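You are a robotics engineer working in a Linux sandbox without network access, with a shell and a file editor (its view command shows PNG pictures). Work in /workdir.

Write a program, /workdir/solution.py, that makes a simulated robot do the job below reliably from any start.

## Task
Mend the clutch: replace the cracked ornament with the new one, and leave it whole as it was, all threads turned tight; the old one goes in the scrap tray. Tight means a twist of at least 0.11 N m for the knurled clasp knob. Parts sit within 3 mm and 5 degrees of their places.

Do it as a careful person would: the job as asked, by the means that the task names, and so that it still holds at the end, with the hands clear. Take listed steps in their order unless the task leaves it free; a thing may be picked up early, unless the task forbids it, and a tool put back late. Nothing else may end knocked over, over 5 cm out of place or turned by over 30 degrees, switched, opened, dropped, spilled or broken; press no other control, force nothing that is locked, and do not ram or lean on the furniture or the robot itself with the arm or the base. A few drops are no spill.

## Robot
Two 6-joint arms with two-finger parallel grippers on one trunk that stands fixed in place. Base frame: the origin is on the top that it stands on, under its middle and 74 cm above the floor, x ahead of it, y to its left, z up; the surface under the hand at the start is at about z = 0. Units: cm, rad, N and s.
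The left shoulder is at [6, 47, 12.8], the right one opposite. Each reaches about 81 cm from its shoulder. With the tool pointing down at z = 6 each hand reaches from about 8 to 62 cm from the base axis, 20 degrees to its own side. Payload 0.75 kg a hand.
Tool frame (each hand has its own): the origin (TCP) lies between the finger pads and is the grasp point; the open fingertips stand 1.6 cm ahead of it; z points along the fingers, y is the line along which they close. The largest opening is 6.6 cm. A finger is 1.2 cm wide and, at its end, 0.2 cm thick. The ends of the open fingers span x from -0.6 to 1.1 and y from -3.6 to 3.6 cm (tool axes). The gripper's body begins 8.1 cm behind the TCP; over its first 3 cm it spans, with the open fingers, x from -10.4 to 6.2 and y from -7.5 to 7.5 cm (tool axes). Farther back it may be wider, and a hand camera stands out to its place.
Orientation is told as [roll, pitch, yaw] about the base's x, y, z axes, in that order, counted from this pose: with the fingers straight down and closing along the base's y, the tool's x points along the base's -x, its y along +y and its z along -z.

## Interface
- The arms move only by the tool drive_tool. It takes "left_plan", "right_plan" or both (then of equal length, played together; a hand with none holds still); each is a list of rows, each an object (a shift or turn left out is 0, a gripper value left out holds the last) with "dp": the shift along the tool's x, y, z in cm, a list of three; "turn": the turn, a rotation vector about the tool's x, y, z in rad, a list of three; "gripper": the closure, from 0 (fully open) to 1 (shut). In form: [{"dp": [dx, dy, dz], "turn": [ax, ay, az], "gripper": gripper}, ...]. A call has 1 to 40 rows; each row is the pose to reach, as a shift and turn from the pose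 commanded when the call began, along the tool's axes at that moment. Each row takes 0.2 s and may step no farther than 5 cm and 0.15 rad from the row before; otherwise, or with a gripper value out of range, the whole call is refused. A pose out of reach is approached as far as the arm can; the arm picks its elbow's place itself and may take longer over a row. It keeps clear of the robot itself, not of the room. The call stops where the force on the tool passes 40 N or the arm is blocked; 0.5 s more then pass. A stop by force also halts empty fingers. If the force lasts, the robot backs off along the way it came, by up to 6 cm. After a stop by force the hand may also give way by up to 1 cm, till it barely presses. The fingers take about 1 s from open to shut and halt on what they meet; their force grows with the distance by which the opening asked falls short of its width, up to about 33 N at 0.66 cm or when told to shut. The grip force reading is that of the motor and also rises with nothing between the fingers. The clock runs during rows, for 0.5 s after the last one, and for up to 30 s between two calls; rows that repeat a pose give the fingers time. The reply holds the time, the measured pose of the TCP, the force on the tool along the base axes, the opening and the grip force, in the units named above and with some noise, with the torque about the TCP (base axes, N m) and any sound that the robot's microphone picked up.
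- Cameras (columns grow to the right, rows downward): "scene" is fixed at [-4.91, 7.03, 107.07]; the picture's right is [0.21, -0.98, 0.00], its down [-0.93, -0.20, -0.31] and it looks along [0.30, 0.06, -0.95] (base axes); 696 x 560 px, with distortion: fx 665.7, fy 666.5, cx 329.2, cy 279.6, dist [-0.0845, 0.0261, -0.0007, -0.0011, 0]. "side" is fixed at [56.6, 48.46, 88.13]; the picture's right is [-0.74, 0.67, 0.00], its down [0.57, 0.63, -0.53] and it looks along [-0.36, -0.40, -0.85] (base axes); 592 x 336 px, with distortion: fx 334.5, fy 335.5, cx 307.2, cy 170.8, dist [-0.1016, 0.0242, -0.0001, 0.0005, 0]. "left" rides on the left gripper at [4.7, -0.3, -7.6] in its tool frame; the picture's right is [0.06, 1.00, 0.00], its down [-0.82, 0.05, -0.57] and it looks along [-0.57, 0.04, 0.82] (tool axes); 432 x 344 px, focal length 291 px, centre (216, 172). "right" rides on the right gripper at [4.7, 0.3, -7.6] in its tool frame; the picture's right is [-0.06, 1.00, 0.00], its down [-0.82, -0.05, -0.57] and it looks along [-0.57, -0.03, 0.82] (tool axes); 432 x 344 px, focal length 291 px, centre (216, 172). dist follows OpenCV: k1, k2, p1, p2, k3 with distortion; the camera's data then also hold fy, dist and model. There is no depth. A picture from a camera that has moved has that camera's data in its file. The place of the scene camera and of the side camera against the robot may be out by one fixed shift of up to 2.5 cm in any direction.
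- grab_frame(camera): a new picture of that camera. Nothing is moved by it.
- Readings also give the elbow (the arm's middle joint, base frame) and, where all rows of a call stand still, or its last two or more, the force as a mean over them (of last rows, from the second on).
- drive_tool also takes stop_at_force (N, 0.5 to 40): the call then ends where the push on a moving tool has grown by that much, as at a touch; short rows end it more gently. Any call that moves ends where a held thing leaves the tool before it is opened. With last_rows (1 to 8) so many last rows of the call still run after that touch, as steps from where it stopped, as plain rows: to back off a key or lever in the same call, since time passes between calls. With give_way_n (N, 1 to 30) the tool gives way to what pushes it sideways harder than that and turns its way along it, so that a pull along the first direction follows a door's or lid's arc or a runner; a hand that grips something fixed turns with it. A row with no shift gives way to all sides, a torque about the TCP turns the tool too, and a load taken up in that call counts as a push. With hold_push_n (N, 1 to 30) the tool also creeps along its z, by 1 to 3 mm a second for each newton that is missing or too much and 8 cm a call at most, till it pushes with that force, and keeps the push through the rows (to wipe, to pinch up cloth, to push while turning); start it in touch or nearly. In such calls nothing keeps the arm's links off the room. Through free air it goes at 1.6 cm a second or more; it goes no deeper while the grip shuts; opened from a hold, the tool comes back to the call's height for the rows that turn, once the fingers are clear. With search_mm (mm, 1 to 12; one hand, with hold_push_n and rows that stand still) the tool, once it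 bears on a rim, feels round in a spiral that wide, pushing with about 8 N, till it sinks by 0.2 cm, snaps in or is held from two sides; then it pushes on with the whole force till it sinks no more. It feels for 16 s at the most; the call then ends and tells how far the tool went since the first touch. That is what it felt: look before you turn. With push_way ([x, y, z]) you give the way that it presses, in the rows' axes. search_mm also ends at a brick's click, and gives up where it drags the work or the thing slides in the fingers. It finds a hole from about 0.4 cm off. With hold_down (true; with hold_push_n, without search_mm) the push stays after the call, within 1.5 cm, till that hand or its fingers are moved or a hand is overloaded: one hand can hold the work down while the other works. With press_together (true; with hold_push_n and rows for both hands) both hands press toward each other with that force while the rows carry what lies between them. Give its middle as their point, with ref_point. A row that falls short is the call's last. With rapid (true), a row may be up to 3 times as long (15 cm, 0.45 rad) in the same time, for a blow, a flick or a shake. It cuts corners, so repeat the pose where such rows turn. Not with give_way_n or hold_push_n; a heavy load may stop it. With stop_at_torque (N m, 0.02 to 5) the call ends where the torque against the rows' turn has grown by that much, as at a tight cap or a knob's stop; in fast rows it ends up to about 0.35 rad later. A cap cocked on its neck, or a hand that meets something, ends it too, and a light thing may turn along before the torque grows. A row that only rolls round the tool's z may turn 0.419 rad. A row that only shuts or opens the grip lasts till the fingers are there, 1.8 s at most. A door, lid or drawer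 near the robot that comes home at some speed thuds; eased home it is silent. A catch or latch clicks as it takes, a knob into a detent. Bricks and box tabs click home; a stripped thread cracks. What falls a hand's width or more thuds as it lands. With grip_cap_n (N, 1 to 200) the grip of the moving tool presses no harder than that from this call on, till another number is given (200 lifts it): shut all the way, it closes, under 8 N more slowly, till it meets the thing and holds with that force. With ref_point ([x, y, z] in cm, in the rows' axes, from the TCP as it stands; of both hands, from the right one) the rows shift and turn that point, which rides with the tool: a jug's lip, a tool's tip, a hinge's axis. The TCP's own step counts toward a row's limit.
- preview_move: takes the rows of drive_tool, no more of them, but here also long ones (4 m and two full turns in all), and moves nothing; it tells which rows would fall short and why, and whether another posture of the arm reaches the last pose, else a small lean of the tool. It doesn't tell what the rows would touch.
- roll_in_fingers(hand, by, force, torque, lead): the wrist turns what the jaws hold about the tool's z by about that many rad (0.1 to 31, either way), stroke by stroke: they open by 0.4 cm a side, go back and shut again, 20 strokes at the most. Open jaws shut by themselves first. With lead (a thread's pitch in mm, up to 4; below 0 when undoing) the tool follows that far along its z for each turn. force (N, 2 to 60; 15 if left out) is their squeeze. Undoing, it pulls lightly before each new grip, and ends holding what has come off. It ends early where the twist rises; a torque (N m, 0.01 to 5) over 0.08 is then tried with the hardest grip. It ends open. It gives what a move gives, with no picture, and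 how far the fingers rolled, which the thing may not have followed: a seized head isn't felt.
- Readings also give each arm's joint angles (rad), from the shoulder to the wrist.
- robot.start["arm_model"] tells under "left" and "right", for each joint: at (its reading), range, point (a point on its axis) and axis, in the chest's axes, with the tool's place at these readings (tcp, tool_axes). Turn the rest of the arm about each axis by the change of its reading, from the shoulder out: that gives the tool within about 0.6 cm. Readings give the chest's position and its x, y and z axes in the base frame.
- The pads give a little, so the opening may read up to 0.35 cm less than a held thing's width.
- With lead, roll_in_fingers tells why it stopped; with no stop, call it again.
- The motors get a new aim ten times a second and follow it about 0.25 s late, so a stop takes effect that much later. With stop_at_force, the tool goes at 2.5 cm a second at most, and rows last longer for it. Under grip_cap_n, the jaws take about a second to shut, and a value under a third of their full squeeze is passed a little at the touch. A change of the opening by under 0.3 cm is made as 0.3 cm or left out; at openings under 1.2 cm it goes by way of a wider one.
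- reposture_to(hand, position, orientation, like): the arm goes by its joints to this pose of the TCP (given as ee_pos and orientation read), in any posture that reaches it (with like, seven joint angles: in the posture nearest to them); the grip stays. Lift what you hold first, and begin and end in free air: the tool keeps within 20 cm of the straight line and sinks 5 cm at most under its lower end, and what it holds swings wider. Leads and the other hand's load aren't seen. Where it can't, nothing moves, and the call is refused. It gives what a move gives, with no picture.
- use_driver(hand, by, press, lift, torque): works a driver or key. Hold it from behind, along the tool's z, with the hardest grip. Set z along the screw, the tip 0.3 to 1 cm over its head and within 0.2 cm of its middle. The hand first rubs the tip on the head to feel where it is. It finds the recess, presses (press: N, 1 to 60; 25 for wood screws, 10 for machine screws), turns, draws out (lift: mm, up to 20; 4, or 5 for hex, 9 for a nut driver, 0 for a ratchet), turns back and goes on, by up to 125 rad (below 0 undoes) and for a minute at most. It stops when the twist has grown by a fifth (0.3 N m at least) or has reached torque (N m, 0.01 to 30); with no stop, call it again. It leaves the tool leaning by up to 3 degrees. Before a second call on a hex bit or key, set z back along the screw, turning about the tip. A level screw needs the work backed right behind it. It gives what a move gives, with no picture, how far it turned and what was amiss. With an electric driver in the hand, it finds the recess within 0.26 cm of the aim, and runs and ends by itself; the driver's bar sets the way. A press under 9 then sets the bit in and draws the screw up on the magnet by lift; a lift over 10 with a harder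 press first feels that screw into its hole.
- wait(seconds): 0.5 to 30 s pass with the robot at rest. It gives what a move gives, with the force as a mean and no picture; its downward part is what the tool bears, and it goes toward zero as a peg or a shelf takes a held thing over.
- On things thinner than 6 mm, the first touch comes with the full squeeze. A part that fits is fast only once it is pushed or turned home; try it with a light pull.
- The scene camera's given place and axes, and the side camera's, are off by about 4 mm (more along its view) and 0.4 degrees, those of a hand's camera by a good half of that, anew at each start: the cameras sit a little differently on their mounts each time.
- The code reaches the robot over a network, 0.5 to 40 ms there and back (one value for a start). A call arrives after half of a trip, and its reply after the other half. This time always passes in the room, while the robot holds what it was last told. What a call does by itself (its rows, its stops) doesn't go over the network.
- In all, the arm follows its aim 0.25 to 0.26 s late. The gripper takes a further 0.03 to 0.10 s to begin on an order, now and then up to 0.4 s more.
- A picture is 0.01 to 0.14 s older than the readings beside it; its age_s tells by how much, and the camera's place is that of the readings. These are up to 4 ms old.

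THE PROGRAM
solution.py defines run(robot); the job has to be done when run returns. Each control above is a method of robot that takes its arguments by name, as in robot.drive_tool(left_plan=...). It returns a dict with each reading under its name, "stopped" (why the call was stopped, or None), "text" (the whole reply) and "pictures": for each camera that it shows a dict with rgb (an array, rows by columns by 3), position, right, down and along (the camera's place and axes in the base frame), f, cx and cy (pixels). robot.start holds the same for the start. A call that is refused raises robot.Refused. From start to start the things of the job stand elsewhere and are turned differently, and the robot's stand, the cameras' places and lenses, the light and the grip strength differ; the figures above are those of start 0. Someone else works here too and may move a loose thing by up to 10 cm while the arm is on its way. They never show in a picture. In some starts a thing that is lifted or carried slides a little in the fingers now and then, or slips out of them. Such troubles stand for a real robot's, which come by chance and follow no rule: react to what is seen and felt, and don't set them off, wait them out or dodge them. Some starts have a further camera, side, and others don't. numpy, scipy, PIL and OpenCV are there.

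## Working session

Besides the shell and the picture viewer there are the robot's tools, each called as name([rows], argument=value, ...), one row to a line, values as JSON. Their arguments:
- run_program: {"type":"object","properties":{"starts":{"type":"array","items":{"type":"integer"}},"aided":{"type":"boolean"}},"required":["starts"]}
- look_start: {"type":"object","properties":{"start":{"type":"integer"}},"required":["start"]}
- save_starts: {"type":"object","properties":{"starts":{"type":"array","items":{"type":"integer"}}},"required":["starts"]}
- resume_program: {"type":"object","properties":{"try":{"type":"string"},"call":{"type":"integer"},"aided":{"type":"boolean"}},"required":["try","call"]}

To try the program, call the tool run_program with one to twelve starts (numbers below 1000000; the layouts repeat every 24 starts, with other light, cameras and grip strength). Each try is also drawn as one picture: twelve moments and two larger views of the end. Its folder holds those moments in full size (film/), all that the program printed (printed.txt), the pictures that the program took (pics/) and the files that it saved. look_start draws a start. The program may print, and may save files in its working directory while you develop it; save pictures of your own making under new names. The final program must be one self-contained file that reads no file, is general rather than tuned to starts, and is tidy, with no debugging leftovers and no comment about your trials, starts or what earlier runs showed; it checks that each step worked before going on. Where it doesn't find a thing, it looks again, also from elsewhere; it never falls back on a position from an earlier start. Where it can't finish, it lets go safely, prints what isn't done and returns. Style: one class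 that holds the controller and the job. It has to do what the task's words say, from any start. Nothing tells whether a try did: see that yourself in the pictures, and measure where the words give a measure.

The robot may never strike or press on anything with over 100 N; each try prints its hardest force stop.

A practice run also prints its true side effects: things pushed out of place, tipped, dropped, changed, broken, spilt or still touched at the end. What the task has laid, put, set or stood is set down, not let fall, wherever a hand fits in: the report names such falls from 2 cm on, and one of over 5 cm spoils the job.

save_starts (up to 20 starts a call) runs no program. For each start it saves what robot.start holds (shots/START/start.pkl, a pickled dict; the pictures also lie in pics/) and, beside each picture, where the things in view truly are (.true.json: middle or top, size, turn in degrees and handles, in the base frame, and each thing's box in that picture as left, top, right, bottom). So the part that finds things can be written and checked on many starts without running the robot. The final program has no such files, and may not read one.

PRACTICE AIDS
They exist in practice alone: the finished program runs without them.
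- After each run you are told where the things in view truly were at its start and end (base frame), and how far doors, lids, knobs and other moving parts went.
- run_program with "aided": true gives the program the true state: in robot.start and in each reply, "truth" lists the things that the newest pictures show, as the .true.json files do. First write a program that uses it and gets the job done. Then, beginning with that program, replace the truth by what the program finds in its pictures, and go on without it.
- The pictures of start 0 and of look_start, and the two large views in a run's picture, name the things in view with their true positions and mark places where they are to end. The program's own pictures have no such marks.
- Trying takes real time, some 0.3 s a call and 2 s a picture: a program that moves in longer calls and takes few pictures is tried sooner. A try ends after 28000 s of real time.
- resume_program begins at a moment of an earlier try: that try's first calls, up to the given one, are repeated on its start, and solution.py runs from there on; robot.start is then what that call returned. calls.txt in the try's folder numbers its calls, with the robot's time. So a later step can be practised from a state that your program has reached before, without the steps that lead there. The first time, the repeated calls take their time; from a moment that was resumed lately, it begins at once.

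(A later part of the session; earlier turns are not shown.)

run_program(starts=[41,42,43,44,45,46,47,48,49,50,51,52], aided=true)

```text
start 41: the program ran to its end; ended at 480 s after 391 calls; force stops 0; side effects: none; picture: runs/027_start41/film.png
truly, at the start (base frame, cm): ornament middle [21.2, 8.9, 1.0], turned 57.0 degrees; knurled clasp knob middle [11.0, 10.0, 15.1], turned 90.0 degrees; cracked ornament middle [11.0, 10.0, 13.1], turned 90.0 degrees; scrap tray top [1.6, -13.6, 0.4], turned 89.0 degrees; box clutch middle [11.0, 10.0, 8.0], turned 90.0 degrees
truly, at the end (base frame, cm): ornament middle [11.0, 10.1, 13.1], turned -119.0 degrees; knurled clasp knob middle [11.0, 10.1, 15.1], turned -17.0 degrees; cracked ornament middle [1.3, -13.0, 1.4], turned 104.0 degrees; scrap tray top [0.8, -13.7, 0.4], turned 89.0 degrees; box clutch middle [11.0, 10.1, 8.0], turned 90.0 degrees
      !! 80 drive_tool stopped in row 1 (left hand): the held thing left the tool; the commanded pose is now the measured one []
Could not take the knob off: the knob slipped out of the fingers.
      [369-384 t470] tighten(left) -> 0.22
The clutch is mended.
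real 417 cpu 23 sim 479.9

start 42: the program ran to its end; ended at 480 s after 395 calls; force stops 0; side effects: none; picture: runs/027_start42/film.png
truly, at the start (base frame, cm): ornament middle [33.5, -11.4, 1.0], turned 124.0 degrees; knurled clasp knob middle [24.0, 0.0, 15.1], turned -90.0 degrees; cracked ornament middle [24.0, 0.0, 13.1], turned -90.0 degrees; scrap tray top [40.6, 17.2, 0.4], turned -60.0 degrees; box clutch middle [24.0, 0.0, 8.0], turned -90.0 degrees; scrap tray middle [40.6, 17.2, 1.3], turned -60.0 degrees; leaflet middle [62.2, 7.4, 13.3], turned -93.0 degrees
truly, at the end (base frame, cm): ornament middle [24.0, 0.0, 13.1], turned 120.0 degrees; knurled clasp knob middle [24.0, -0.1, 15.1], turned -84.0 degrees; cracked ornament middle [40.8, 17.2, 1.4], turned -113.0 degrees; scrap tray top [40.6, 17.2, 0.4], turned -60.0 degrees; scrap tray middle [40.6, 17.2, 1.3], turned -60.0 degrees; repair ticket middle [60.4, -33.0, 3.1], turned -90.0 degrees
      [373-388 t470] tighten(right) -> 0.23
The clutch is mended.
real 421 cpu 24 sim 479.9

start 43: the program ran to its end; ended at 448 s after 370 calls; force stops 0; side effects: none; picture: runs/027_start43/film.png
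truly, at the start (base frame, cm): ornament middle [18.3, -28.3, 1.0], turned -76.0 degrees; knurled clasp knob middle [29.0, 0.0, 15.1], turned -90.0 degrees; cracked ornament middle [29.0, 0.0, 13.1], turned -90.0 degrees; scrap tray top [36.8, 31.1, 0.4], turned -102.0 degrees; box clutch middle [29.0, 0.0, 8.0], turned -90.0 degrees; scrap tray middle [36.8, 31.1, 1.3], turned -102.0 degrees; leaflet middle [58.2, 6.6, 13.3], turned -81.0 degrees
truly, at the end (base frame, cm): ornament middle [29.0, -0.1, 13.1], turned -121.0 degrees; knurled clasp knob middle [29.0, -0.1, 15.1], turned -75.0 degrees; cracked ornament middle [36.6, 30.7, 1.4], turned -71.0 degrees; scrap tray top [36.8, 31.1, 0.4], turned -102.0 degrees; scrap tray middle [36.8, 31.1, 1.3], turned -102.0 degrees
      [345-363 t438] tighten(right) -> 0.23
The clutch is mended.
real 399 cpu 22 sim 448.1

start 44: the program ran to its end; ended at 1069 s after 867 calls; force stops 1, the hardest at 45 N; side effects: clasp clutch tipped; clasp clutch was pushed out of place; picture: runs/027_start44/film.png
truly, at the start (base frame, cm): ornament middle [27.2, -21.2, 1.0], turned -13.0 degrees; knurled clasp knob middle [24.0, 5.0, 15.1], turned -90.0 degrees; cracked ornament middle [24.0, 5.0, 13.1], turned -90.0 degrees; scrap tray top [40.6, 32.2, 0.4], turned -59.0 degrees; box clutch middle [24.0, 5.0, 8.0], turned -90.0 degrees; scrap tray middle [40.6, 32.2, 1.3], turned -59.0 degrees; leaflet middle [64.1, 8.9, 13.3], turned -95.0 degrees
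truly, at the end (base frame, cm): ornament middle [10.1, 30.1, 2.3], turned -162.0 degrees; knurled clasp knob middle [9.4, 32.2, 2.4], turned -162.0 degrees; cracked ornament middle [41.5, 32.1, 1.4], turned -116.0 degrees; scrap tray top [40.6, 32.2, 0.4], turned -59.0 degrees; scrap tray middle [40.6, 32.2, 1.3], turned -59.0 degrees; box clutch middle [11.8, 25.0, 2.4], turned -162.0 degrees
Could not fit the new ornament: the new ornament and the stud are not made out.
      !! 479 drive_tool stopped in row 4 (left hand): the held thing left the tool; the commanded pose is now the measured one []
Could not screw the knob on tight: the knob slipped out of the fingers.
Could not screw the knob on tight: the knob slipped out of the fingers.
Could not screw the knob on tight: the knob slipped out of the fingers.
      !! 628 drive_tool stopped in row 5 (left hand): the held thing left the tool; the commanded pose is now the measured one []
Could not screw the knob on tight: the knob slipped out of the fingers.
Could not screw the knob on tight: the knob and the stud are not made out.
      !! 835 drive_tool stopped in row 5 (left hand): the force on the tool passed its limit at 45 N (the readings are from after the stop); the commanded pose is now the measured one []
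the left arm was stopped: stopped in row 5 (left hand): the force on the tool passed its limit at 45 N (the readings are from after the stop); the commanded pose is now the measured one.
      !! 839 drive_tool None [('heard', 'thud')]
      !! 861 drive_tool None [('left hand out of reach, approached as far as the arm can', "row 2 (row 2: the arm would meet the robot's body; short by 0.7 cm and 0.0 rad)")]
Could not screw the knob on tight: the left arm fell short.
Not done: screw the knob on tight.
real 839 cpu 68 sim 1069.3

start 45: the program ran to its end; ended at 469 s after 380 calls; force stops 0; side effects: none; picture: runs/027_start45/film.png
truly, at the start (base frame, cm): ornament middle [22.1, -19.7, 1.0], turned -97.0 degrees; knurled clasp knob middle [29.0, 0.0, 15.1], turned -90.0 degrees; cracked ornament middle [29.0, 0.0, 13.1], turned -90.0 degrees; scrap tray top [39.4, 22.3, 0.4], turned -101.0 degrees; box clutch middle [29.0, 0.0, 8.0], turned -90.0 degrees; scrap tray middle [39.4, 22.3, 1.3], turned -101.0 degrees; leaflet middle [61.3, 6.3, 13.3], turned -79.0 degrees
truly, at the end (base frame, cm): ornament middle [29.0, 0.1, 13.1], turned -147.0 degrees; knurled clasp knob middle [29.0, 0.0, 15.1], turned -107.0 degrees; cracked ornament middle [39.4, 22.3, 1.4], turned 125.0 degrees; scrap tray top [39.4, 22.3, 0.4], turned -101.0 degrees; scrap tray middle [39.4, 22.3, 1.3], turned -101.0 degrees
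      [356-373 t458] tighten(left) -> 0.23
The clutch is mended.
real 407 cpu 24 sim 468.6

start 46: the program ran to its end; ended at 451 s after 374 calls; force stops 0; side effects: none; picture: runs/027_start46/film.png
truly, at the start (base frame, cm): ornament middle [35.2, -7.8, 1.0], turned 77.0 degrees; knurled clasp knob middle [24.0, -5.0, 15.1], turned -90.0 degrees; cracked ornament middle [24.0, -5.0, 13.1], turned -90.0 degrees; scrap tray top [30.8, 27.5, 0.4], turned -92.0 degrees; box clutch middle [24.0, -5.0, 8.0], turned -90.0 degrees; scrap tray middle [30.8, 27.5, 1.3], turned -92.0 degrees; leaflet middle [57.5, 5.8, 13.3], turned -78.0 degrees
truly, at the end (base frame, cm): ornament middle [24.0, -5.0, 13.1], turned 25.0 degrees; knurled clasp knob middle [24.0, -5.1, 15.1], turned -76.0 degrees; cracked ornament middle [31.1, 26.7, 1.4], turned 46.0 degrees; scrap tray top [30.8, 27.5, 0.4], turned -92.0 degrees; scrap tray middle [30.8, 27.5, 1.3], turned -92.0 degrees; repair ticket middle [60.4, -38.0, 3.1], turned -90.0 degrees
      [353-367 t441] tighten(right) -> 0.24
The clutch is mended.
real 402 cpu 22 sim 451.4

start 47: the program ran to its end; ended at 1968 s after 1465 calls; force stops 0; side effects: none; picture: runs/027_start47/film.png
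truly, at the start (base frame, cm): ornament middle [40.5, -1.1, 1.0], turned -132.0 degrees; knurled clasp knob middle [29.0, 0.0, 15.1], turned -90.0 degrees; cracked ornament middle [29.0, 0.0, 13.1], turned -90.0 degrees; scrap tray top [31.4, 30.8, 0.4], turned -72.0 degrees; box clutch middle [29.0, 0.0, 8.0], turned -90.0 degrees; scrap tray middle [31.4, 30.8, 1.3], turned -72.0 degrees; leaflet middle [65.1, 11.2, 13.3], turned -100.0 degrees
truly, at the end (base frame, cm): ornament middle [29.0, 0.1, 13.1], turned 179.0 degrees; knurled clasp knob middle [28.9, 0.1, 15.6], turned 149.0 degrees; cracked ornament middle [31.8, 31.6, 1.4], turned -109.0 degrees; scrap tray top [31.4, 31.5, 0.4], turned -74.0 degrees; scrap tray middle [31.4, 31.5, 1.3], turned -74.0 degrees
      !! 96 drive_tool stopped in row 17 (right hand): the held thing left the tool; the commanded pose is now the measured one [('heard', 'thud')]
Could not take the knob off: the knob slipped out of the fingers.
Could not put the cracked ornament in the tray: the clutch is not made out from close by.
      !! 278 drive_tool stopped in row 14 (right hand): the held thing left the tool; the commanded pose is now the measured one [('heard', 'thud')]
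Could not screw the knob on tight: the knob slipped out of the fingers.
Could not screw the knob on tight: the knob is not where it was.
      !! 670 drive_tool stopped in row 4 (right hand): the held thing left the tool; the commanded pose is now the measured one []
Could not screw the knob on tight: the knob slipped out of the fingers.
      !! 904 drive_tool stopped in row 5 (right hand): the held thing left the tool; the commanded pose is now the measured one []
Could not screw the knob on tight: the knob slipped out of the fingers.
Could not screw the knob on tight: no arm can take the knob there.
      !! 1458 drive_tool stopped in row 1 (right hand): the held thing left the tool; the commanded pose is now the measured one []
Could not screw the knob on tight: the knob slipped out of the fingers.
Not done: screw the knob on tight.
real 1430 cpu 111 sim 1968.4

start 48: the program ran to its end; ended at 475 s after 391 calls; force stops 0; side effects: none; picture: runs/027_start48/film.png
truly, at the start (base frame, cm): ornament middle [36.8, -8.2, 1.0], turned -28.0 degrees; knurled clasp knob middle [19.0, 10.0, 15.1], turned -90.0 degrees; cracked ornament middle [19.0, 10.0, 13.1], turned -90.0 degrees; scrap tray top [30.2, 29.9, 0.4], turned -72.0 degrees; scrap tray middle [30.2, 29.9, 1.3], turned -72.0 degrees; box clutch middle [19.0, 10.0, 8.0], turned -90.0 degrees; leaflet middle [61.6, 14.7, 13.3], turned -95.0 degrees
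truly, at the end (base frame, cm): ornament middle [19.0, 10.2, 13.1], turned 28.0 degrees; knurled clasp knob middle [19.0, 10.1, 15.1], turned 96.0 degrees; cracked ornament middle [29.8, 29.5, 1.4], turned -121.0 degrees; scrap tray top [30.2, 29.9, 0.4], turned -72.0 degrees; scrap tray middle [30.2, 29.9, 1.3], turned -72.0 degrees; box clutch middle [19.0, 10.1, 8.0], turned -91.0 degrees; repair ticket middle [55.4, -23.0, 3.1], turned -90.0 degrees
      [363-384 t466] tighten(left) -> 0.23
The clutch is mended.
real 420 cpu 24 sim 475.4

start 49: the program ran to its end; ended at 454 s after 378 calls; force stops 0; side effects: none; picture: runs/027_start49/film.png
truly, at the start (base frame, cm): ornament middle [25.2, -13.5, 1.0], turned -37.0 degrees; knurled clasp knob middle [14.0, 5.0, 15.1], turned -90.0 degrees; cracked ornament middle [14.0, 5.0, 13.1], turned -90.0 degrees; scrap tray top [22.6, 26.1, 0.4], turned -96.0 degrees; leaflet middle [47.4, 16.2, 13.3], turned -76.0 degrees; scrap tray middle [22.6, 26.1, 1.3], turned -96.0 degrees; box clutch middle [14.0, 5.0, 8.0], turned -90.0 degrees; repair ticket middle [50.4, -28.0, 3.1], turned -90.0 degrees
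truly, at the end (base frame, cm): ornament middle [14.1, 5.1, 13.1], turned -121.0 degrees; knurled clasp knob middle [14.0, 5.0, 15.1], turned 81.0 degrees; cracked ornament middle [22.2, 25.6, 1.4], turned -151.0 degrees; scrap tray top [22.6, 26.1, 0.4], turned -96.0 degrees; scrap tray middle [22.6, 26.1, 1.3], turned -96.0 degrees; repair ticket middle [50.4, -28.0, 3.1], turned -90.0 degrees; leaflet middle [47.4, 16.2, 13.3], turned -76.0 degrees; ribbon reel middle [60.8, 50.0, 1.3], turned -40.0 degrees
      [357-370 t443] tighten(left) -> 0.27
The clutch is mended.
real 399 cpu 22 sim 454.4

start 50: the program ran to its end; ended at 456 s after 379 calls; force stops 0; side effects: none; picture: runs/027_start50/film.png
truly, at the start (base frame, cm): ornament middle [40.6, -8.0, 1.0], turned 121.0 degrees; knurled clasp knob middle [29.0, 0.0, 15.1], turned -90.0 degrees; cracked ornament middle [29.0, 0.0, 13.1], turned -90.0 degrees; scrap tray top [28.4, 34.4, 0.4], turned -128.0 degrees; box clutch middle [29.0, 0.0, 8.0], turned -90.0 degrees; scrap tray middle [28.4, 34.4, 1.3], turned -128.0 degrees; leaflet middle [60.1, -3.4, 13.3], turned -75.0 degrees
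truly, at the end (base frame, cm): ornament middle [28.9, 0.0, 13.1], turned 148.0 degrees; knurled clasp knob middle [29.0, 0.0, 15.1], turned -85.0 degrees; cracked ornament middle [28.9, 32.2, 1.4], turned -127.0 degrees; scrap tray top [28.4, 34.4, 0.4], turned -128.0 degrees; scrap tray middle [28.4, 34.4, 1.3], turned -128.0 degrees
      [354-372 t446] tighten(right) -> 0.24
The clutch is mended.
real 401 cpu 23 sim 455.8

start 51: the program ran to its end; ended at 462 s after 395 calls; force stops 0; side effects: none; picture: runs/027_start51/film.png
truly, at the start (base frame, cm): ornament middle [38.7, 0.3, 1.0], turned -6.0 degrees; knurled clasp knob middle [29.0, 5.0, 15.1], turned -90.0 degrees; cracked ornament middle [29.0, 5.0, 13.1], turned -90.0 degrees; scrap tray top [22.2, 28.2, 0.4], turned -68.0 degrees; box clutch middle [29.0, 5.0, 8.0], turned -90.0 degrees; scrap tray middle [22.2, 28.2, 1.3], turned -68.0 degrees; leaflet middle [61.2, 11.6, 13.3], turned -98.0 degrees
truly, at the end (base frame, cm): ornament middle [28.9, 5.1, 13.1], turned -28.0 degrees; knurled clasp knob middle [29.0, 5.1, 15.1], turned 70.0 degrees; cracked ornament middle [22.9, 28.1, 1.4], turned -132.0 degrees; scrap tray top [22.2, 28.2, 0.4], turned -68.0 degrees; scrap tray middle [22.2, 28.2, 1.3], turned -68.0 degrees; box clutch middle [29.0, 5.1, 8.0], turned -90.0 degrees
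      [369-388 t453] tighten(left) -> 0.26
The clutch is mended.
real 402 cpu 19 sim 461.9

start 52: the program ran to its end; ended at 485 s after 389 calls; force stops 0; side effects: none; picture: runs/027_start52/film.png
truly, at the start (base frame, cm): ornament middle [43.3, -4.9, 1.0], turned -160.0 degrees; knurled clasp knob middle [24.0, 5.0, 15.1], turned -90.0 degrees; cracked ornament middle [24.0, 5.0, 13.1], turned -90.0 degrees; scrap tray top [34.9, 27.1, 0.4], turned -70.0 degrees; box clutch middle [24.0, 5.0, 8.0], turned -90.0 degrees; scrap tray middle [34.9, 27.1, 1.3], turned -70.0 degrees; leaflet middle [64.4, 10.1, 13.3], turned -95.0 degrees
truly, at the end (base frame, cm): ornament middle [23.8, 5.1, 13.1], turned -126.0 degrees; knurled clasp knob middle [23.9, 5.1, 15.1], turned 53.0 degrees; cracked ornament middle [34.7, 26.9, 1.4], turned -127.0 degrees; scrap tray top [34.9, 27.1, 0.4], turned -70.0 degrees; scrap tray middle [34.9, 27.1, 1.3], turned -70.0 degrees
      [367-381 t474] tighten(left) -> 0.22
The clutch is mended.
real 417 cpu 21 sim 485.1
```

```bash
cd /workdir; wc -l src/main.py; sed -n 1,420p src/main.py
```

```text
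1411 src/main.py
"""Replace the cracked ornament on a box clutch and screw its clasp knob back on.

Units are cm, rad and N; poses are 4 x 4 matrices. The joint readings are only roughly true, so
each arm is calibrated on pictures of the clutch and then steered by what its own camera sees.
"""
from itertools import product
from types import SimpleNamespace

import cv2
import numpy as np
from numpy.linalg import inv, norm, solve
from scipy.linalg import block_diag
from scipy.ndimage import map_coordinates, maximum_filter
from scipy.spatial import KDTree
from scipy.spatial.transform import Rotation

# The clutch, in its own frame: x along it, z up its stud, the origin on the plate at the stud's foot.
PLATE_HEIGHT, PLATE_X, PLATE_Y = 12.1, 2.452, 1.326
HALF_LENGTH, HALF_WIDTH, TOP, FILLET = 8.426, 2.365, -0.52, 0.738
TOP_STRIPES = ((-1.015, 0.345), (1.261, 1.837))
SIDE_STRIPES = ((-1.839, 1), (-3.122, -1), (-6.792, 1))
STUD_LENGTH, THREAD_LENGTH, PITCH = 2.7, 0.5, 0.08
THREAD_ANGLE = 2 * np.pi * THREAD_LENGTH / PITCH
TIGHT, AMPLY_TIGHT = 0.15, 0.22
TRAY_HALF, TRAY_FLOOR, TRAY_RIM = (7.0, 5.5), 0.4, 2.5

# The loose parts are solids of revolution, 2 cm high: (radius, height) about their middles.
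HALF_HEIGHT = 1.0
ORNAMENT_PROFILE = [(0.8, -1.0), (1.55, -0.9), (1.78, -0.7), (1.84, -0.5), (1.85, -0.21), (1.81, 0.13),
                    (1.64, 0.44), (1.39, 0.7), (0.95, 0.87), (0.4, 0.96)]
STONE_RINGS = ((1.846, -0.623), (1.907, -0.223), (1.859, 0.137), (1.662, 0.441), (1.38, 0.695))
STONE_STEP = np.pi / 6
WAIST = (0, 0, -0.38)
KNOB_PROFILE = [(0.85, -1.03), (1.26, -0.85), (1.26, 0.09), (1.05, 0.38), (0.8, 0.6), (0.45, 0.77), (0.01, 0.83)]

# The gripper, in the tool frame: the outline of an open finger, and boxes round the whole hand.
FINGER = np.array([(0.955, 5.0, -0.1), (0.895, 3.3, 1.51), (-0.142, 3.3, 1.52), (-0.806, 3.3, -2.43)])
HAND_BOXES = (((-0.6, -3.7, 0.0), (1.1, 3.7, 1.6)), ((-1.2, -5.5, -4.0), (1.5, 5.5, -1.5)),
              ((-3.0, -7.5, -12.0), (3.0, 7.5, -7.0)), ((-10.4, -2.8, -14.0), (6.2, 2.8, -8.1)))
FULL_OPENING = 6.6
TRAVEL_HEIGHT = 20.5
WRIST_ROLL = 2.6
JOINT_RANGES = np.array([(-3.05, 3.05), (-1.8, 1.22), (0.2, 3.1), (-1.25, 1.25), (0.3, 2.2), (-3.05, 3.05)])
LEANS = (0, 0.15, 0.3, 0.45, 0.6, -0.3)
LOWEST_LEANS = (-0.78, 0.95)

# Colours, as ranges of log(green / red), log(blue / green) and log(brightness), less those of the table.
TABLE_TINT = (-0.185, -0.32, 5.0)
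COLOURS = {
    'pink': ((-2.0, 0.38, -1.3), (-0.32, 1.4, 1.2)),
    'red': ((-2.0, -0.2, -1.6), (-0.37, 0.35, 1.2)),
    'turquoise': ((0.63, 0.02, -1.4), (3.0, 0.55, 1.2)),
    'teal': ((0.25, 0.02, -1.1), (0.63, 0.4, 1.2)),
    'gold': ((-0.47, -3.0, -1.3), (0.14, -0.3, 1.2)),
    'wood': ((-0.15, -0.2, -1.1), (0.15, 0.11, 1.2)),
    'paper': ((0.02, 0.13, -0.42), (0.25, 0.38, 1.2)),
}


# ---------------------------------------------------------------------------------- geometry

def pose(shift=(0, 0, 0), turn=(0, 0, 0)):
    """The pose with this position and rotation vector."""
    result = np.eye(4)
    result[:3, :3] = cv2.Rodrigues(np.array(turn, float))[0]
    result[:3, 3] = shift
    return result


def nudged(frame, change):
    """A pose after a shift and a turn along its own axes."""
    return frame @ pose(change[:3], change[3:])


def raised(frame, height):
    return pose((0, 0, height)) @ frame


def turn_of(frame):
    return Rotation.from_matrix(frame[:3, :3]).as_rotvec()


def apply(frame, points):
    return np.asarray(points, float) @ frame[:3, :3].T + frame[:3, 3]


def spread(shift, turn):
    """The covariance of a pose with these standard deviations."""
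    return np.diag(np.r_[np.broadcast_to(shift, 3), np.broadcast_to(turn, 3)] ** 2)


def hand_pose(point, yaw, lean, held=(0, 0, 0)):
    """The tool pose that has `held` at `point`, pointing down and by `lean` toward `yaw`."""
    return pose(point, (0, 0, yaw)) @ pose(turn=(0, np.pi - lean, 0)) @ pose(-np.array(held))


def box_distance(points, frame, half_size):
    """The signed distance of points from a box."""
    beyond = abs(apply(inv(frame), points)) - half_size
    return norm(np.maximum(beyond, 0), axis=-1) + np.minimum(beyond.max(-1), 0)


def chain(arm, angles):
    """The tool pose at these joint angles, and each joint's axis and a point on it."""
    frame, axes, points = arm.chest, [], []
    for axis, point, angle in zip(arm.axes, arm.points, angles - arm.zero):
        axes.append(frame[:3, :3] @ axis)
        points.append(apply(frame, point))
        step = pose(turn=axis * angle)
        step[:3, 3] = point - step[:3, :3] @ point
        frame = frame @ step
    return frame @ arm.tool, np.array(axes), np.array(points)


def forward(arm, angles):
    return chain(arm, angles)[0]


def inverse(arm, target, angles):
    """The joint angles near `angles` that bring the tool closest to the pose `target`."""
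    for _ in range(20):
        frame, axes, points = chain(arm, angles)
        miss = np.r_[(target - frame)[:3, 3] / 30, turn_of(target @ inv(frame))]
        if norm(miss) < 1e-5:
            break
        slope = np.hstack([np.cross(axes, frame[:3, 3] - points) / 30, axes])
        step = solve(slope @ slope.T + 1e-4 * np.eye(6), slope @ miss)
        angles = angles + step / max(1, 2 * abs(step).max())
    return angles


def bearing(arm, point):
    """The direction in which the arm reaches out to a point."""
    return np.arctan2(point[1] - arm.points[0][1], point[0] - arm.points[0][0])


def slack(arm, angles):
    """How far the joints stay from the ends of their useful ranges."""
    return ((angles - arm.offsets - JOINT_RANGES.T).T * (1, -1)).min()


def posture(arm, target):
    """Joint angles for the pose `target`, well clear of the arm's limits, or None."""
    waist = -bearing(arm, target[:3, 3])
    roll = np.angle(np.exp(1j * (np.arctan2(-target[0, 1], target[1, 1]) + waist)))
    angles = inverse(arm, target, np.array([waist, 0.2, 1.4, 0, 1.5, roll]))
    return angles if slack(arm, angles) > 0.15 and abs(forward(arm, angles) - target).max() < 0.01 else None


def line(arm, start, end, step):
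    """Joint angles along a straight tool path, along which the last joint turns evenly."""
    first, last = (forward(arm, np.r_[angles[:5], 0]) for angles in (start, end))
    shift, turn = (last - first)[:3, 3], turn_of(inv(first) @ last)
    count = int(max(norm(shift) / step, (norm(turn) + abs(end[5] - start[5])) / 0.13)) + 1
    path = []
    for share in np.arange(1, count) / count:
        guess = start + share * (end - start)
        angles = inverse(arm, pose(share * shift) @ first @ pose(turn=share * turn), np.r_[guess[:5], 0])
        path.append(angles + np.r_[np.zeros(5), guess[5]])
    return path + [end]


# ------------------------------------------------------------------------------------ vision

def camera_pose(picture):
    frame = pose(picture['position'])
    axes = np.column_stack([picture[key] for key in ('right', 'down', 'along')])
    frame[:3, :3] = Rotation.from_matrix(axes).as_matrix()
    return frame


def project(picture, points):
    """Pixels of points that are given in the camera's frame."""
    x, y = np.moveaxis(np.clip(points[..., :2] / np.maximum(points[..., 2:], 0.01), -1.4, 1.4), -1, 0)
    if 'dist' in picture:
        k1, k2, p1, p2, k3 = picture['dist']
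        r2 = x * x + y * y
        gain = 1 + r2 * (k1 + r2 * (k2 + r2 * k3))
        x, y = (x * gain + 2 * p1 * x * y + p2 * (r2 + 2 * x * x),
                y * gain + 2 * p2 * x * y + p1 * (r2 + 2 * y * y))
    return np.stack([picture['cx'] - 0.5 + picture['f'] * x,
                     picture['cy'] - 0.5 + picture.get('fy', picture['f']) * y], axis=-1)


def sample(image, pixels):
    return map_coordinates(image, [pixels[..., 1], pixels[..., 0]], order=1, mode='nearest')


def channels(picture):
    """Red, green and blue, lightly smoothed."""
    return np.moveaxis(cv2.GaussianBlur(picture['rgb'].astype(np.float32), (0, 0), 0.7), -1, 0)


def overhead(picture, camera, centre, reach, cell):
    """The picture redrawn as a map of the level plane through `centre`."""
    count = int(reach / cell)
    ticks = np.arange(-count, count + 1) * cell
    points = np.dstack(np.meshgrid(ticks, ticks, 0)) + centre
    pixels = project(picture, apply(inv(camera), points)).astype(np.float32)
    red, green, blue = (np.log(cv2.remap(channel, pixels, None, cv2.INTER_LINEAR) + 8)
                        for channel in channels(picture))
    tints = np.dstack([green - red, blue - green, np.max([red, green, blue], axis=0)]) - TABLE_TINT
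    view = SimpleNamespace(points=points, tints=tints, cell=cell, eye=camera[:3, 3])
    table = tints[coloured(view, 'wood') > 0]
    if len(table) > 1000:
        tints -= np.median(table, axis=0)
    return view


def coloured(view, colour):
    low, high = COLOURS[colour]
    return ((view.tints >= low) & (view.tints <= high)).all(-1).astype(np.uint8)


def disc(view, radius):
    return cv2.getStructuringElement(cv2.MORPH_ELLIPSE, (2 * round(radius / view.cell) + 1,) * 2)


def printed(view):
    """Where the map shows paper, or a picture on it."""
    paper = cv2.morphologyEx(coloured(view, 'paper'), cv2.MORPH_OPEN, disc(view, 0.6))
    return cv2.morphologyEx(paper, cv2.MORPH_CLOSE, disc(view, 4)) & (1 - coloured(view, 'wood'))


def patches(view, part):
    """Middles of the patches that may be a part on the table or in the tray, the largest first."""
    mask = cv2.morphologyEx(coloured(view, part.colour), cv2.MORPH_CLOSE, disc(view, 0.6))
    count, labels, stats, _ = cv2.connectedComponentsWithStats(mask)
    sizes, found = stats[:, cv2.CC_STAT_AREA] * (view.cell / part.width) ** 2, []
    paper, ground = coloured(view, 'paper'), coloured(view, 'wood') | coloured(view, 'red')
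    for label in sorted(range(1, count), key=lambda label: -sizes[label]):
        if 0.3 < sizes[label] < 1.6:
            middle = view.points[labels == label].mean(0)
            radius = norm(view.points - middle, axis=-1) / part.width
            inside, around = radius < 0.4, abs(radius - 1) < 0.3
            if mask[inside].mean() > 0.6 and paper[around].mean() < 0.2 and ground[around].mean() > 0.3:
                found.append(middle)
    return np.reshape(found, (-1, 3))


def match(view, evidence, shape, reach, yaws):
    """The score and level pose at which the pattern `shape(x, y)` fits the map of evidence best."""
    count = int(reach / view.cell)
    x, y = np.meshgrid(*[np.arange(-count, count + 1) * view.cell] * 2)
    best = (-np.inf, None)
    for yaw in yaws:
        pattern = shape(x * np.cos(yaw) + y * np.sin(yaw), y * np.cos(yaw) - x * np.sin(yaw))
        scores = cv2.matchTemplate(evidence.astype(np.float32), pattern.astype(np.float32), cv2.TM_CCORR)
        _, score, _, (column, row) = cv2.minMaxLoc(scores / abs(pattern).sum())
        if score > best[0]:
            best = score, pose(view.points[row + count, column + count], (0, 0, yaw))
    return best


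def clutch_pattern(x, y):
    """The clutch from above: positive where it is pink, negative where it is not."""
    pink = (abs(x) < HALF_LENGTH) & (abs(y) < HALF_WIDTH) & ((abs(x) > PLATE_X) | (abs(y) > 1.9))
    for low, high in TOP_STRIPES:
        pink &= (y < low) | (y > high)
    return 2.0 * pink - ((abs(x) < HALF_LENGTH + 1.2) & (abs(y) < HALF_WIDTH + 0.5))


def tray_pattern(x, y):
    beyond = np.maximum(abs(x) - TRAY_HALF[0], abs(y) - TRAY_HALF[1])
    return 2.0 * (beyond < 0) - (beyond < 2)


def clutch_on(view, yaws=np.arange(0, 2 * np.pi, np.pi / 36), least=0.45):
    """The clutch's pose on a map at the height of its top, or None."""
    evidence = (2.0 * (coloured(view, 'pink') > printed(view)) - 1) * (view.tints[..., 2] > -0.9)
    score, frame = match(view, evidence, clutch_pattern, 10, yaws)
    return raised(frame, -TOP) if score > least else None


def tray_on(view):
    """The pose of the tray's floor on a map at the height of its rim, or None."""
    evidence = 1.0 * coloured(view, 'red') - coloured(view, 'wood')
    score, frame = match(view, evidence, tray_pattern, 11, np.arange(0, np.pi, np.pi / 24))
    return raised(frame, TRAY_FLOOR - TRAY_RIM) if score > 0.45 else None


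def edge(start, end, inward, count):
    """Points on a straight edge, as rows of [point, direction along it, direction inward]."""
    start, end = np.array(start, float), np.array(end, float)
    return np.array([[start + step * (end - start), end - start, inward]
                     for step in (np.arange(count) + 0.5) / count])


def grazing(centre, eye, side):
    """In a plane: the outward normal where a ray from `eye` grazes a fillet round `centre`."""
    way = np.subtract(eye, centre)
    angle = np.arctan2(way[1], way[0]) - side * np.arccos(min(FILLET / norm(way), 1))
    return np.array([np.cos(angle), np.sin(angle)])


def clutch_edges(eye):
    """The borders of the clutch's pink cloth as seen from `eye`, but for those its parts may hide."""
    rows = []
    for side in (-1, 1):
        for stripe in TOP_STRIPES:
            for y, way in zip(stripe, (-1, 1)):
                rows.append(edge((side * 2.9, y, TOP), (side * 7.5, y, TOP), (0, way, 0), 12))
        y, z = side * PLATE_Y, TOP * (side * eye[1] > PLATE_Y)
        rows.append(edge((-2.25, y, z), (2.25, y, z), (0, side, 0), 14))
        x, z = side * PLATE_X, TOP * (side * eye[0] > PLATE_X)
        rows.append(edge((x, 0.5, z), (x, 1.2, z), (side, 0, 0), 4))
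        if side * eye[1] < HALF_WIDTH - 0.3:
            centre = (side * (HALF_WIDTH - FILLET), TOP - FILLET)
            normal = grazing(centre, eye[1:], side)
            y, z = centre + FILLET * normal
            rows.append(edge((-7.6, y, z), (7.6, y, z), (0, *-normal), 30))
        if side * eye[0] < HALF_LENGTH - 0.3:
            centre = (side * (HALF_LENGTH - FILLET), TOP - FILLET)
            normal = grazing(centre, eye[::2], side)
            x, z = centre + FILLET * normal
            for low, high in ((-1.8, -1.2), (0.5, 1.2)):
                rows.append(edge((x, low, z), (x, high, z), (-normal[0], 0, -normal[1]), 4))
        if abs(eye[1]) > HALF_WIDTH + 2 and side * eye[0] < HALF_LENGTH - 1:
            near = np.sign(eye[1])
            centre = (side * (HALF_LENGTH - FILLET), near * (HALF_WIDTH - FILLET))
            normal = grazing(centre, eye[:2], side * near)
            x, y = centre + FILLET * normal
            rows.append(edge((x, y, -3.4), (x, y, -6.4), (*-normal, 0), 6))
    for z, way in SIDE_STRIPES[:2]:
        if -eye[1] - HALF_WIDTH > 0.15 * (eye[2] - z):
            rows.append(edge((-7.5, -HALF_WIDTH, z), (7.5, -HALF_WIDTH, z), (0, 0, way), 24))
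    rows = np.concatenate(rows)
    return rows[~hidden(rows[:, 0], eye, (0, 0, 1), (2.15, 2.15, 1.45))
                & ~hidden(rows[:, 0], eye, (0, 0, 3), (1.6, 1.6, 1.4))]


def hidden(points, eye, centre, radii):
    """Which points an ellipsoid hides from `eye`."""
    start, way = (points - centre) / radii, (eye - points) / radii
    share = np.clip(-(start * way).sum(1) / (way * way).sum(1), 0, 1)
    return norm(start + share[:, None] * way, axis=1) < 1


def circle(count):
    angles = np.linspace(0, 2 * np.pi, count, endpoint=False)
    return np.column_stack([np.cos(angles), np.sin(angles), 0 * angles])


def part_edges(part, eye):
    """The outline of a loose part as seen from `eye`, with the mouth of its bore if it has one."""
    ring = circle(96)
    points = np.concatenate([ring * radius + (0, 0, z) for radius, z in part.profile])
    rays = Rotation.align_vectors([(0, 0, 1)], [eye])[0].apply(eye - points)
    flat = (100 * rays[:, :2] / rays[:, 2:]).astype(np.float32)
    hull = cv2.convexHull(flat, returnPoints=False).ravel()
    hull = np.r_[hull, hull[0]]
    lengths = np.r_[0, np.cumsum(norm(np.diff(flat[hull], axis=0), axis=1))]
    steps = np.linspace(0, lengths[-1], 80, endpoint=False)
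    outline = np.column_stack([np.interp(steps, lengths, column) for column in points[hull].T])
    rows = [np.stack([outline, np.roll(outline, 1, 0) - np.roll(outline, -1, 0), -outline], axis=1)]
    if part.bore and abs(eye[2]) > 0.3 * norm(eye):
        mouth, end = circle(16), (0, 0, np.sign(eye[2]) * HALF_HEIGHT)
        rows.append(np.stack([mouth * part.bore + end, np.roll(mouth, 4, 0), mouth], axis=1))
    return np.concatenate(rows)


def hole_contrast(picture, frame):
    """How much darker than its rim the middle of the knob's underside looks, for this pose in the camera."""
    middles = np.concatenate([circle(12) * radius for radius in (0, 0.12, 0.24)]) - (0, 0, HALF_HEIGHT)
    inner, outer = (sample(channels(picture)[0], project(picture, apply(frame, middles[:, None] + circle(12) * radius)))
                    for radius in (0.1, 0.5))
    return (np.percentile(outer, 20, axis=1) / (inner.mean(1) + 5)).max()


def finger_edges(_eye):
    """The outline of the two open fingers."""
    rows = []
    for side in (-1, 1):
        outer, near, far, back = FINGER * (1, side, 1)
        rows += [edge(near, outer, (-1, 0, 0), 10), edge(near, far, (0, side, 0), 10),
                 edge(far, back, (1, 0, 0), 14)]
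    return np.concatenate(rows)


def refine(misses, x, prior, width):
    """Parameters near x that make `misses(x)` small, outliers aside, and their covariance."""
    information, miss = inv(prior), misses(x)
    slope = np.column_stack([misses(x + step) - miss for step in np.eye(len(x)) * 1e-5]) / 1e-5
    for _ in range(4):
        weighted = slope.T / (1 + (4 * miss / width) ** 2) / (0.3 * width) ** 2
        curvature = information + weighted @ slope
        x = x - solve(curvature, information @ x + weighted @ miss)
        miss = misses(x)
    return SimpleNamespace(x=x, covariance=inv(curvature), miss=miss)


def fit_edges(picture, image, model, place, prior, widths, start=None, usable=None):
    """Fit the parameters x of `place(x)`, a thing's pose in the camera, to the edges in `image`.

    `model(eye)` lists the edges seen from a point, and `image` rises toward their inside. `prior`
    is the covariance of x about zero; `widths` are the search ranges in pixels, round by round.
    """
    fit = SimpleNamespace(x=np.zeros(len(prior)) if start is None else start)
    for width in widths:
        frame = place(fit.x)
        points, along, inward = model(inv(frame)[:3, 3]).transpose(1, 0, 2)
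        pixels, ahead, inside = (project(picture, apply(frame, points + 1e-3 * way)) for way in (0, along, inward))
        normals = (ahead - pixels)[:, ::-1] * (1, -1)
        normals *= (np.sign(((inside - pixels) * normals).sum(1)) / (norm(normals, axis=1) + 1e-12))[:, None]
        offsets = np.arange(-width - 1, width + 1.1, 0.5)
        profiles = sample(image, pixels[:, None] + offsets[:, None] * normals[:, None])
        slopes = profiles[:, 2:] - profiles[:, :-2]
        peaks = slopes[:, 1:-1].argmax(1) + 1
        before, peak, after = (slopes[np.arange(len(peaks)), peaks + k] for k in (-1, 0, 1))
        finer = 0.25 * (before - after) / np.minimum(before + after - 2 * peak, -1e-9)
        shifts = offsets[peaks + 1] + np.clip(finer, -0.5, 0.5)
        found = pixels + shifts[:, None] * normals
        seen = ((pixels > 3) & (pixels < np.array(image.shape[::-1]) - 4)).all(1)
        if usable is not None:
            seen &= usable(apply(frame, points), found)
        good = seen & (peak > 1) & (abs(shifts) < width)
        fit = refine(lambda x: ((project(picture, apply(place(x), points)) - found) * normals).sum(1)[good],
                     fit.x, prior, width)
    fit.hits = int((abs(fit.miss) < 0.8).sum())
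    fit.share = fit.hits / max(seen.sum(), 1)
```

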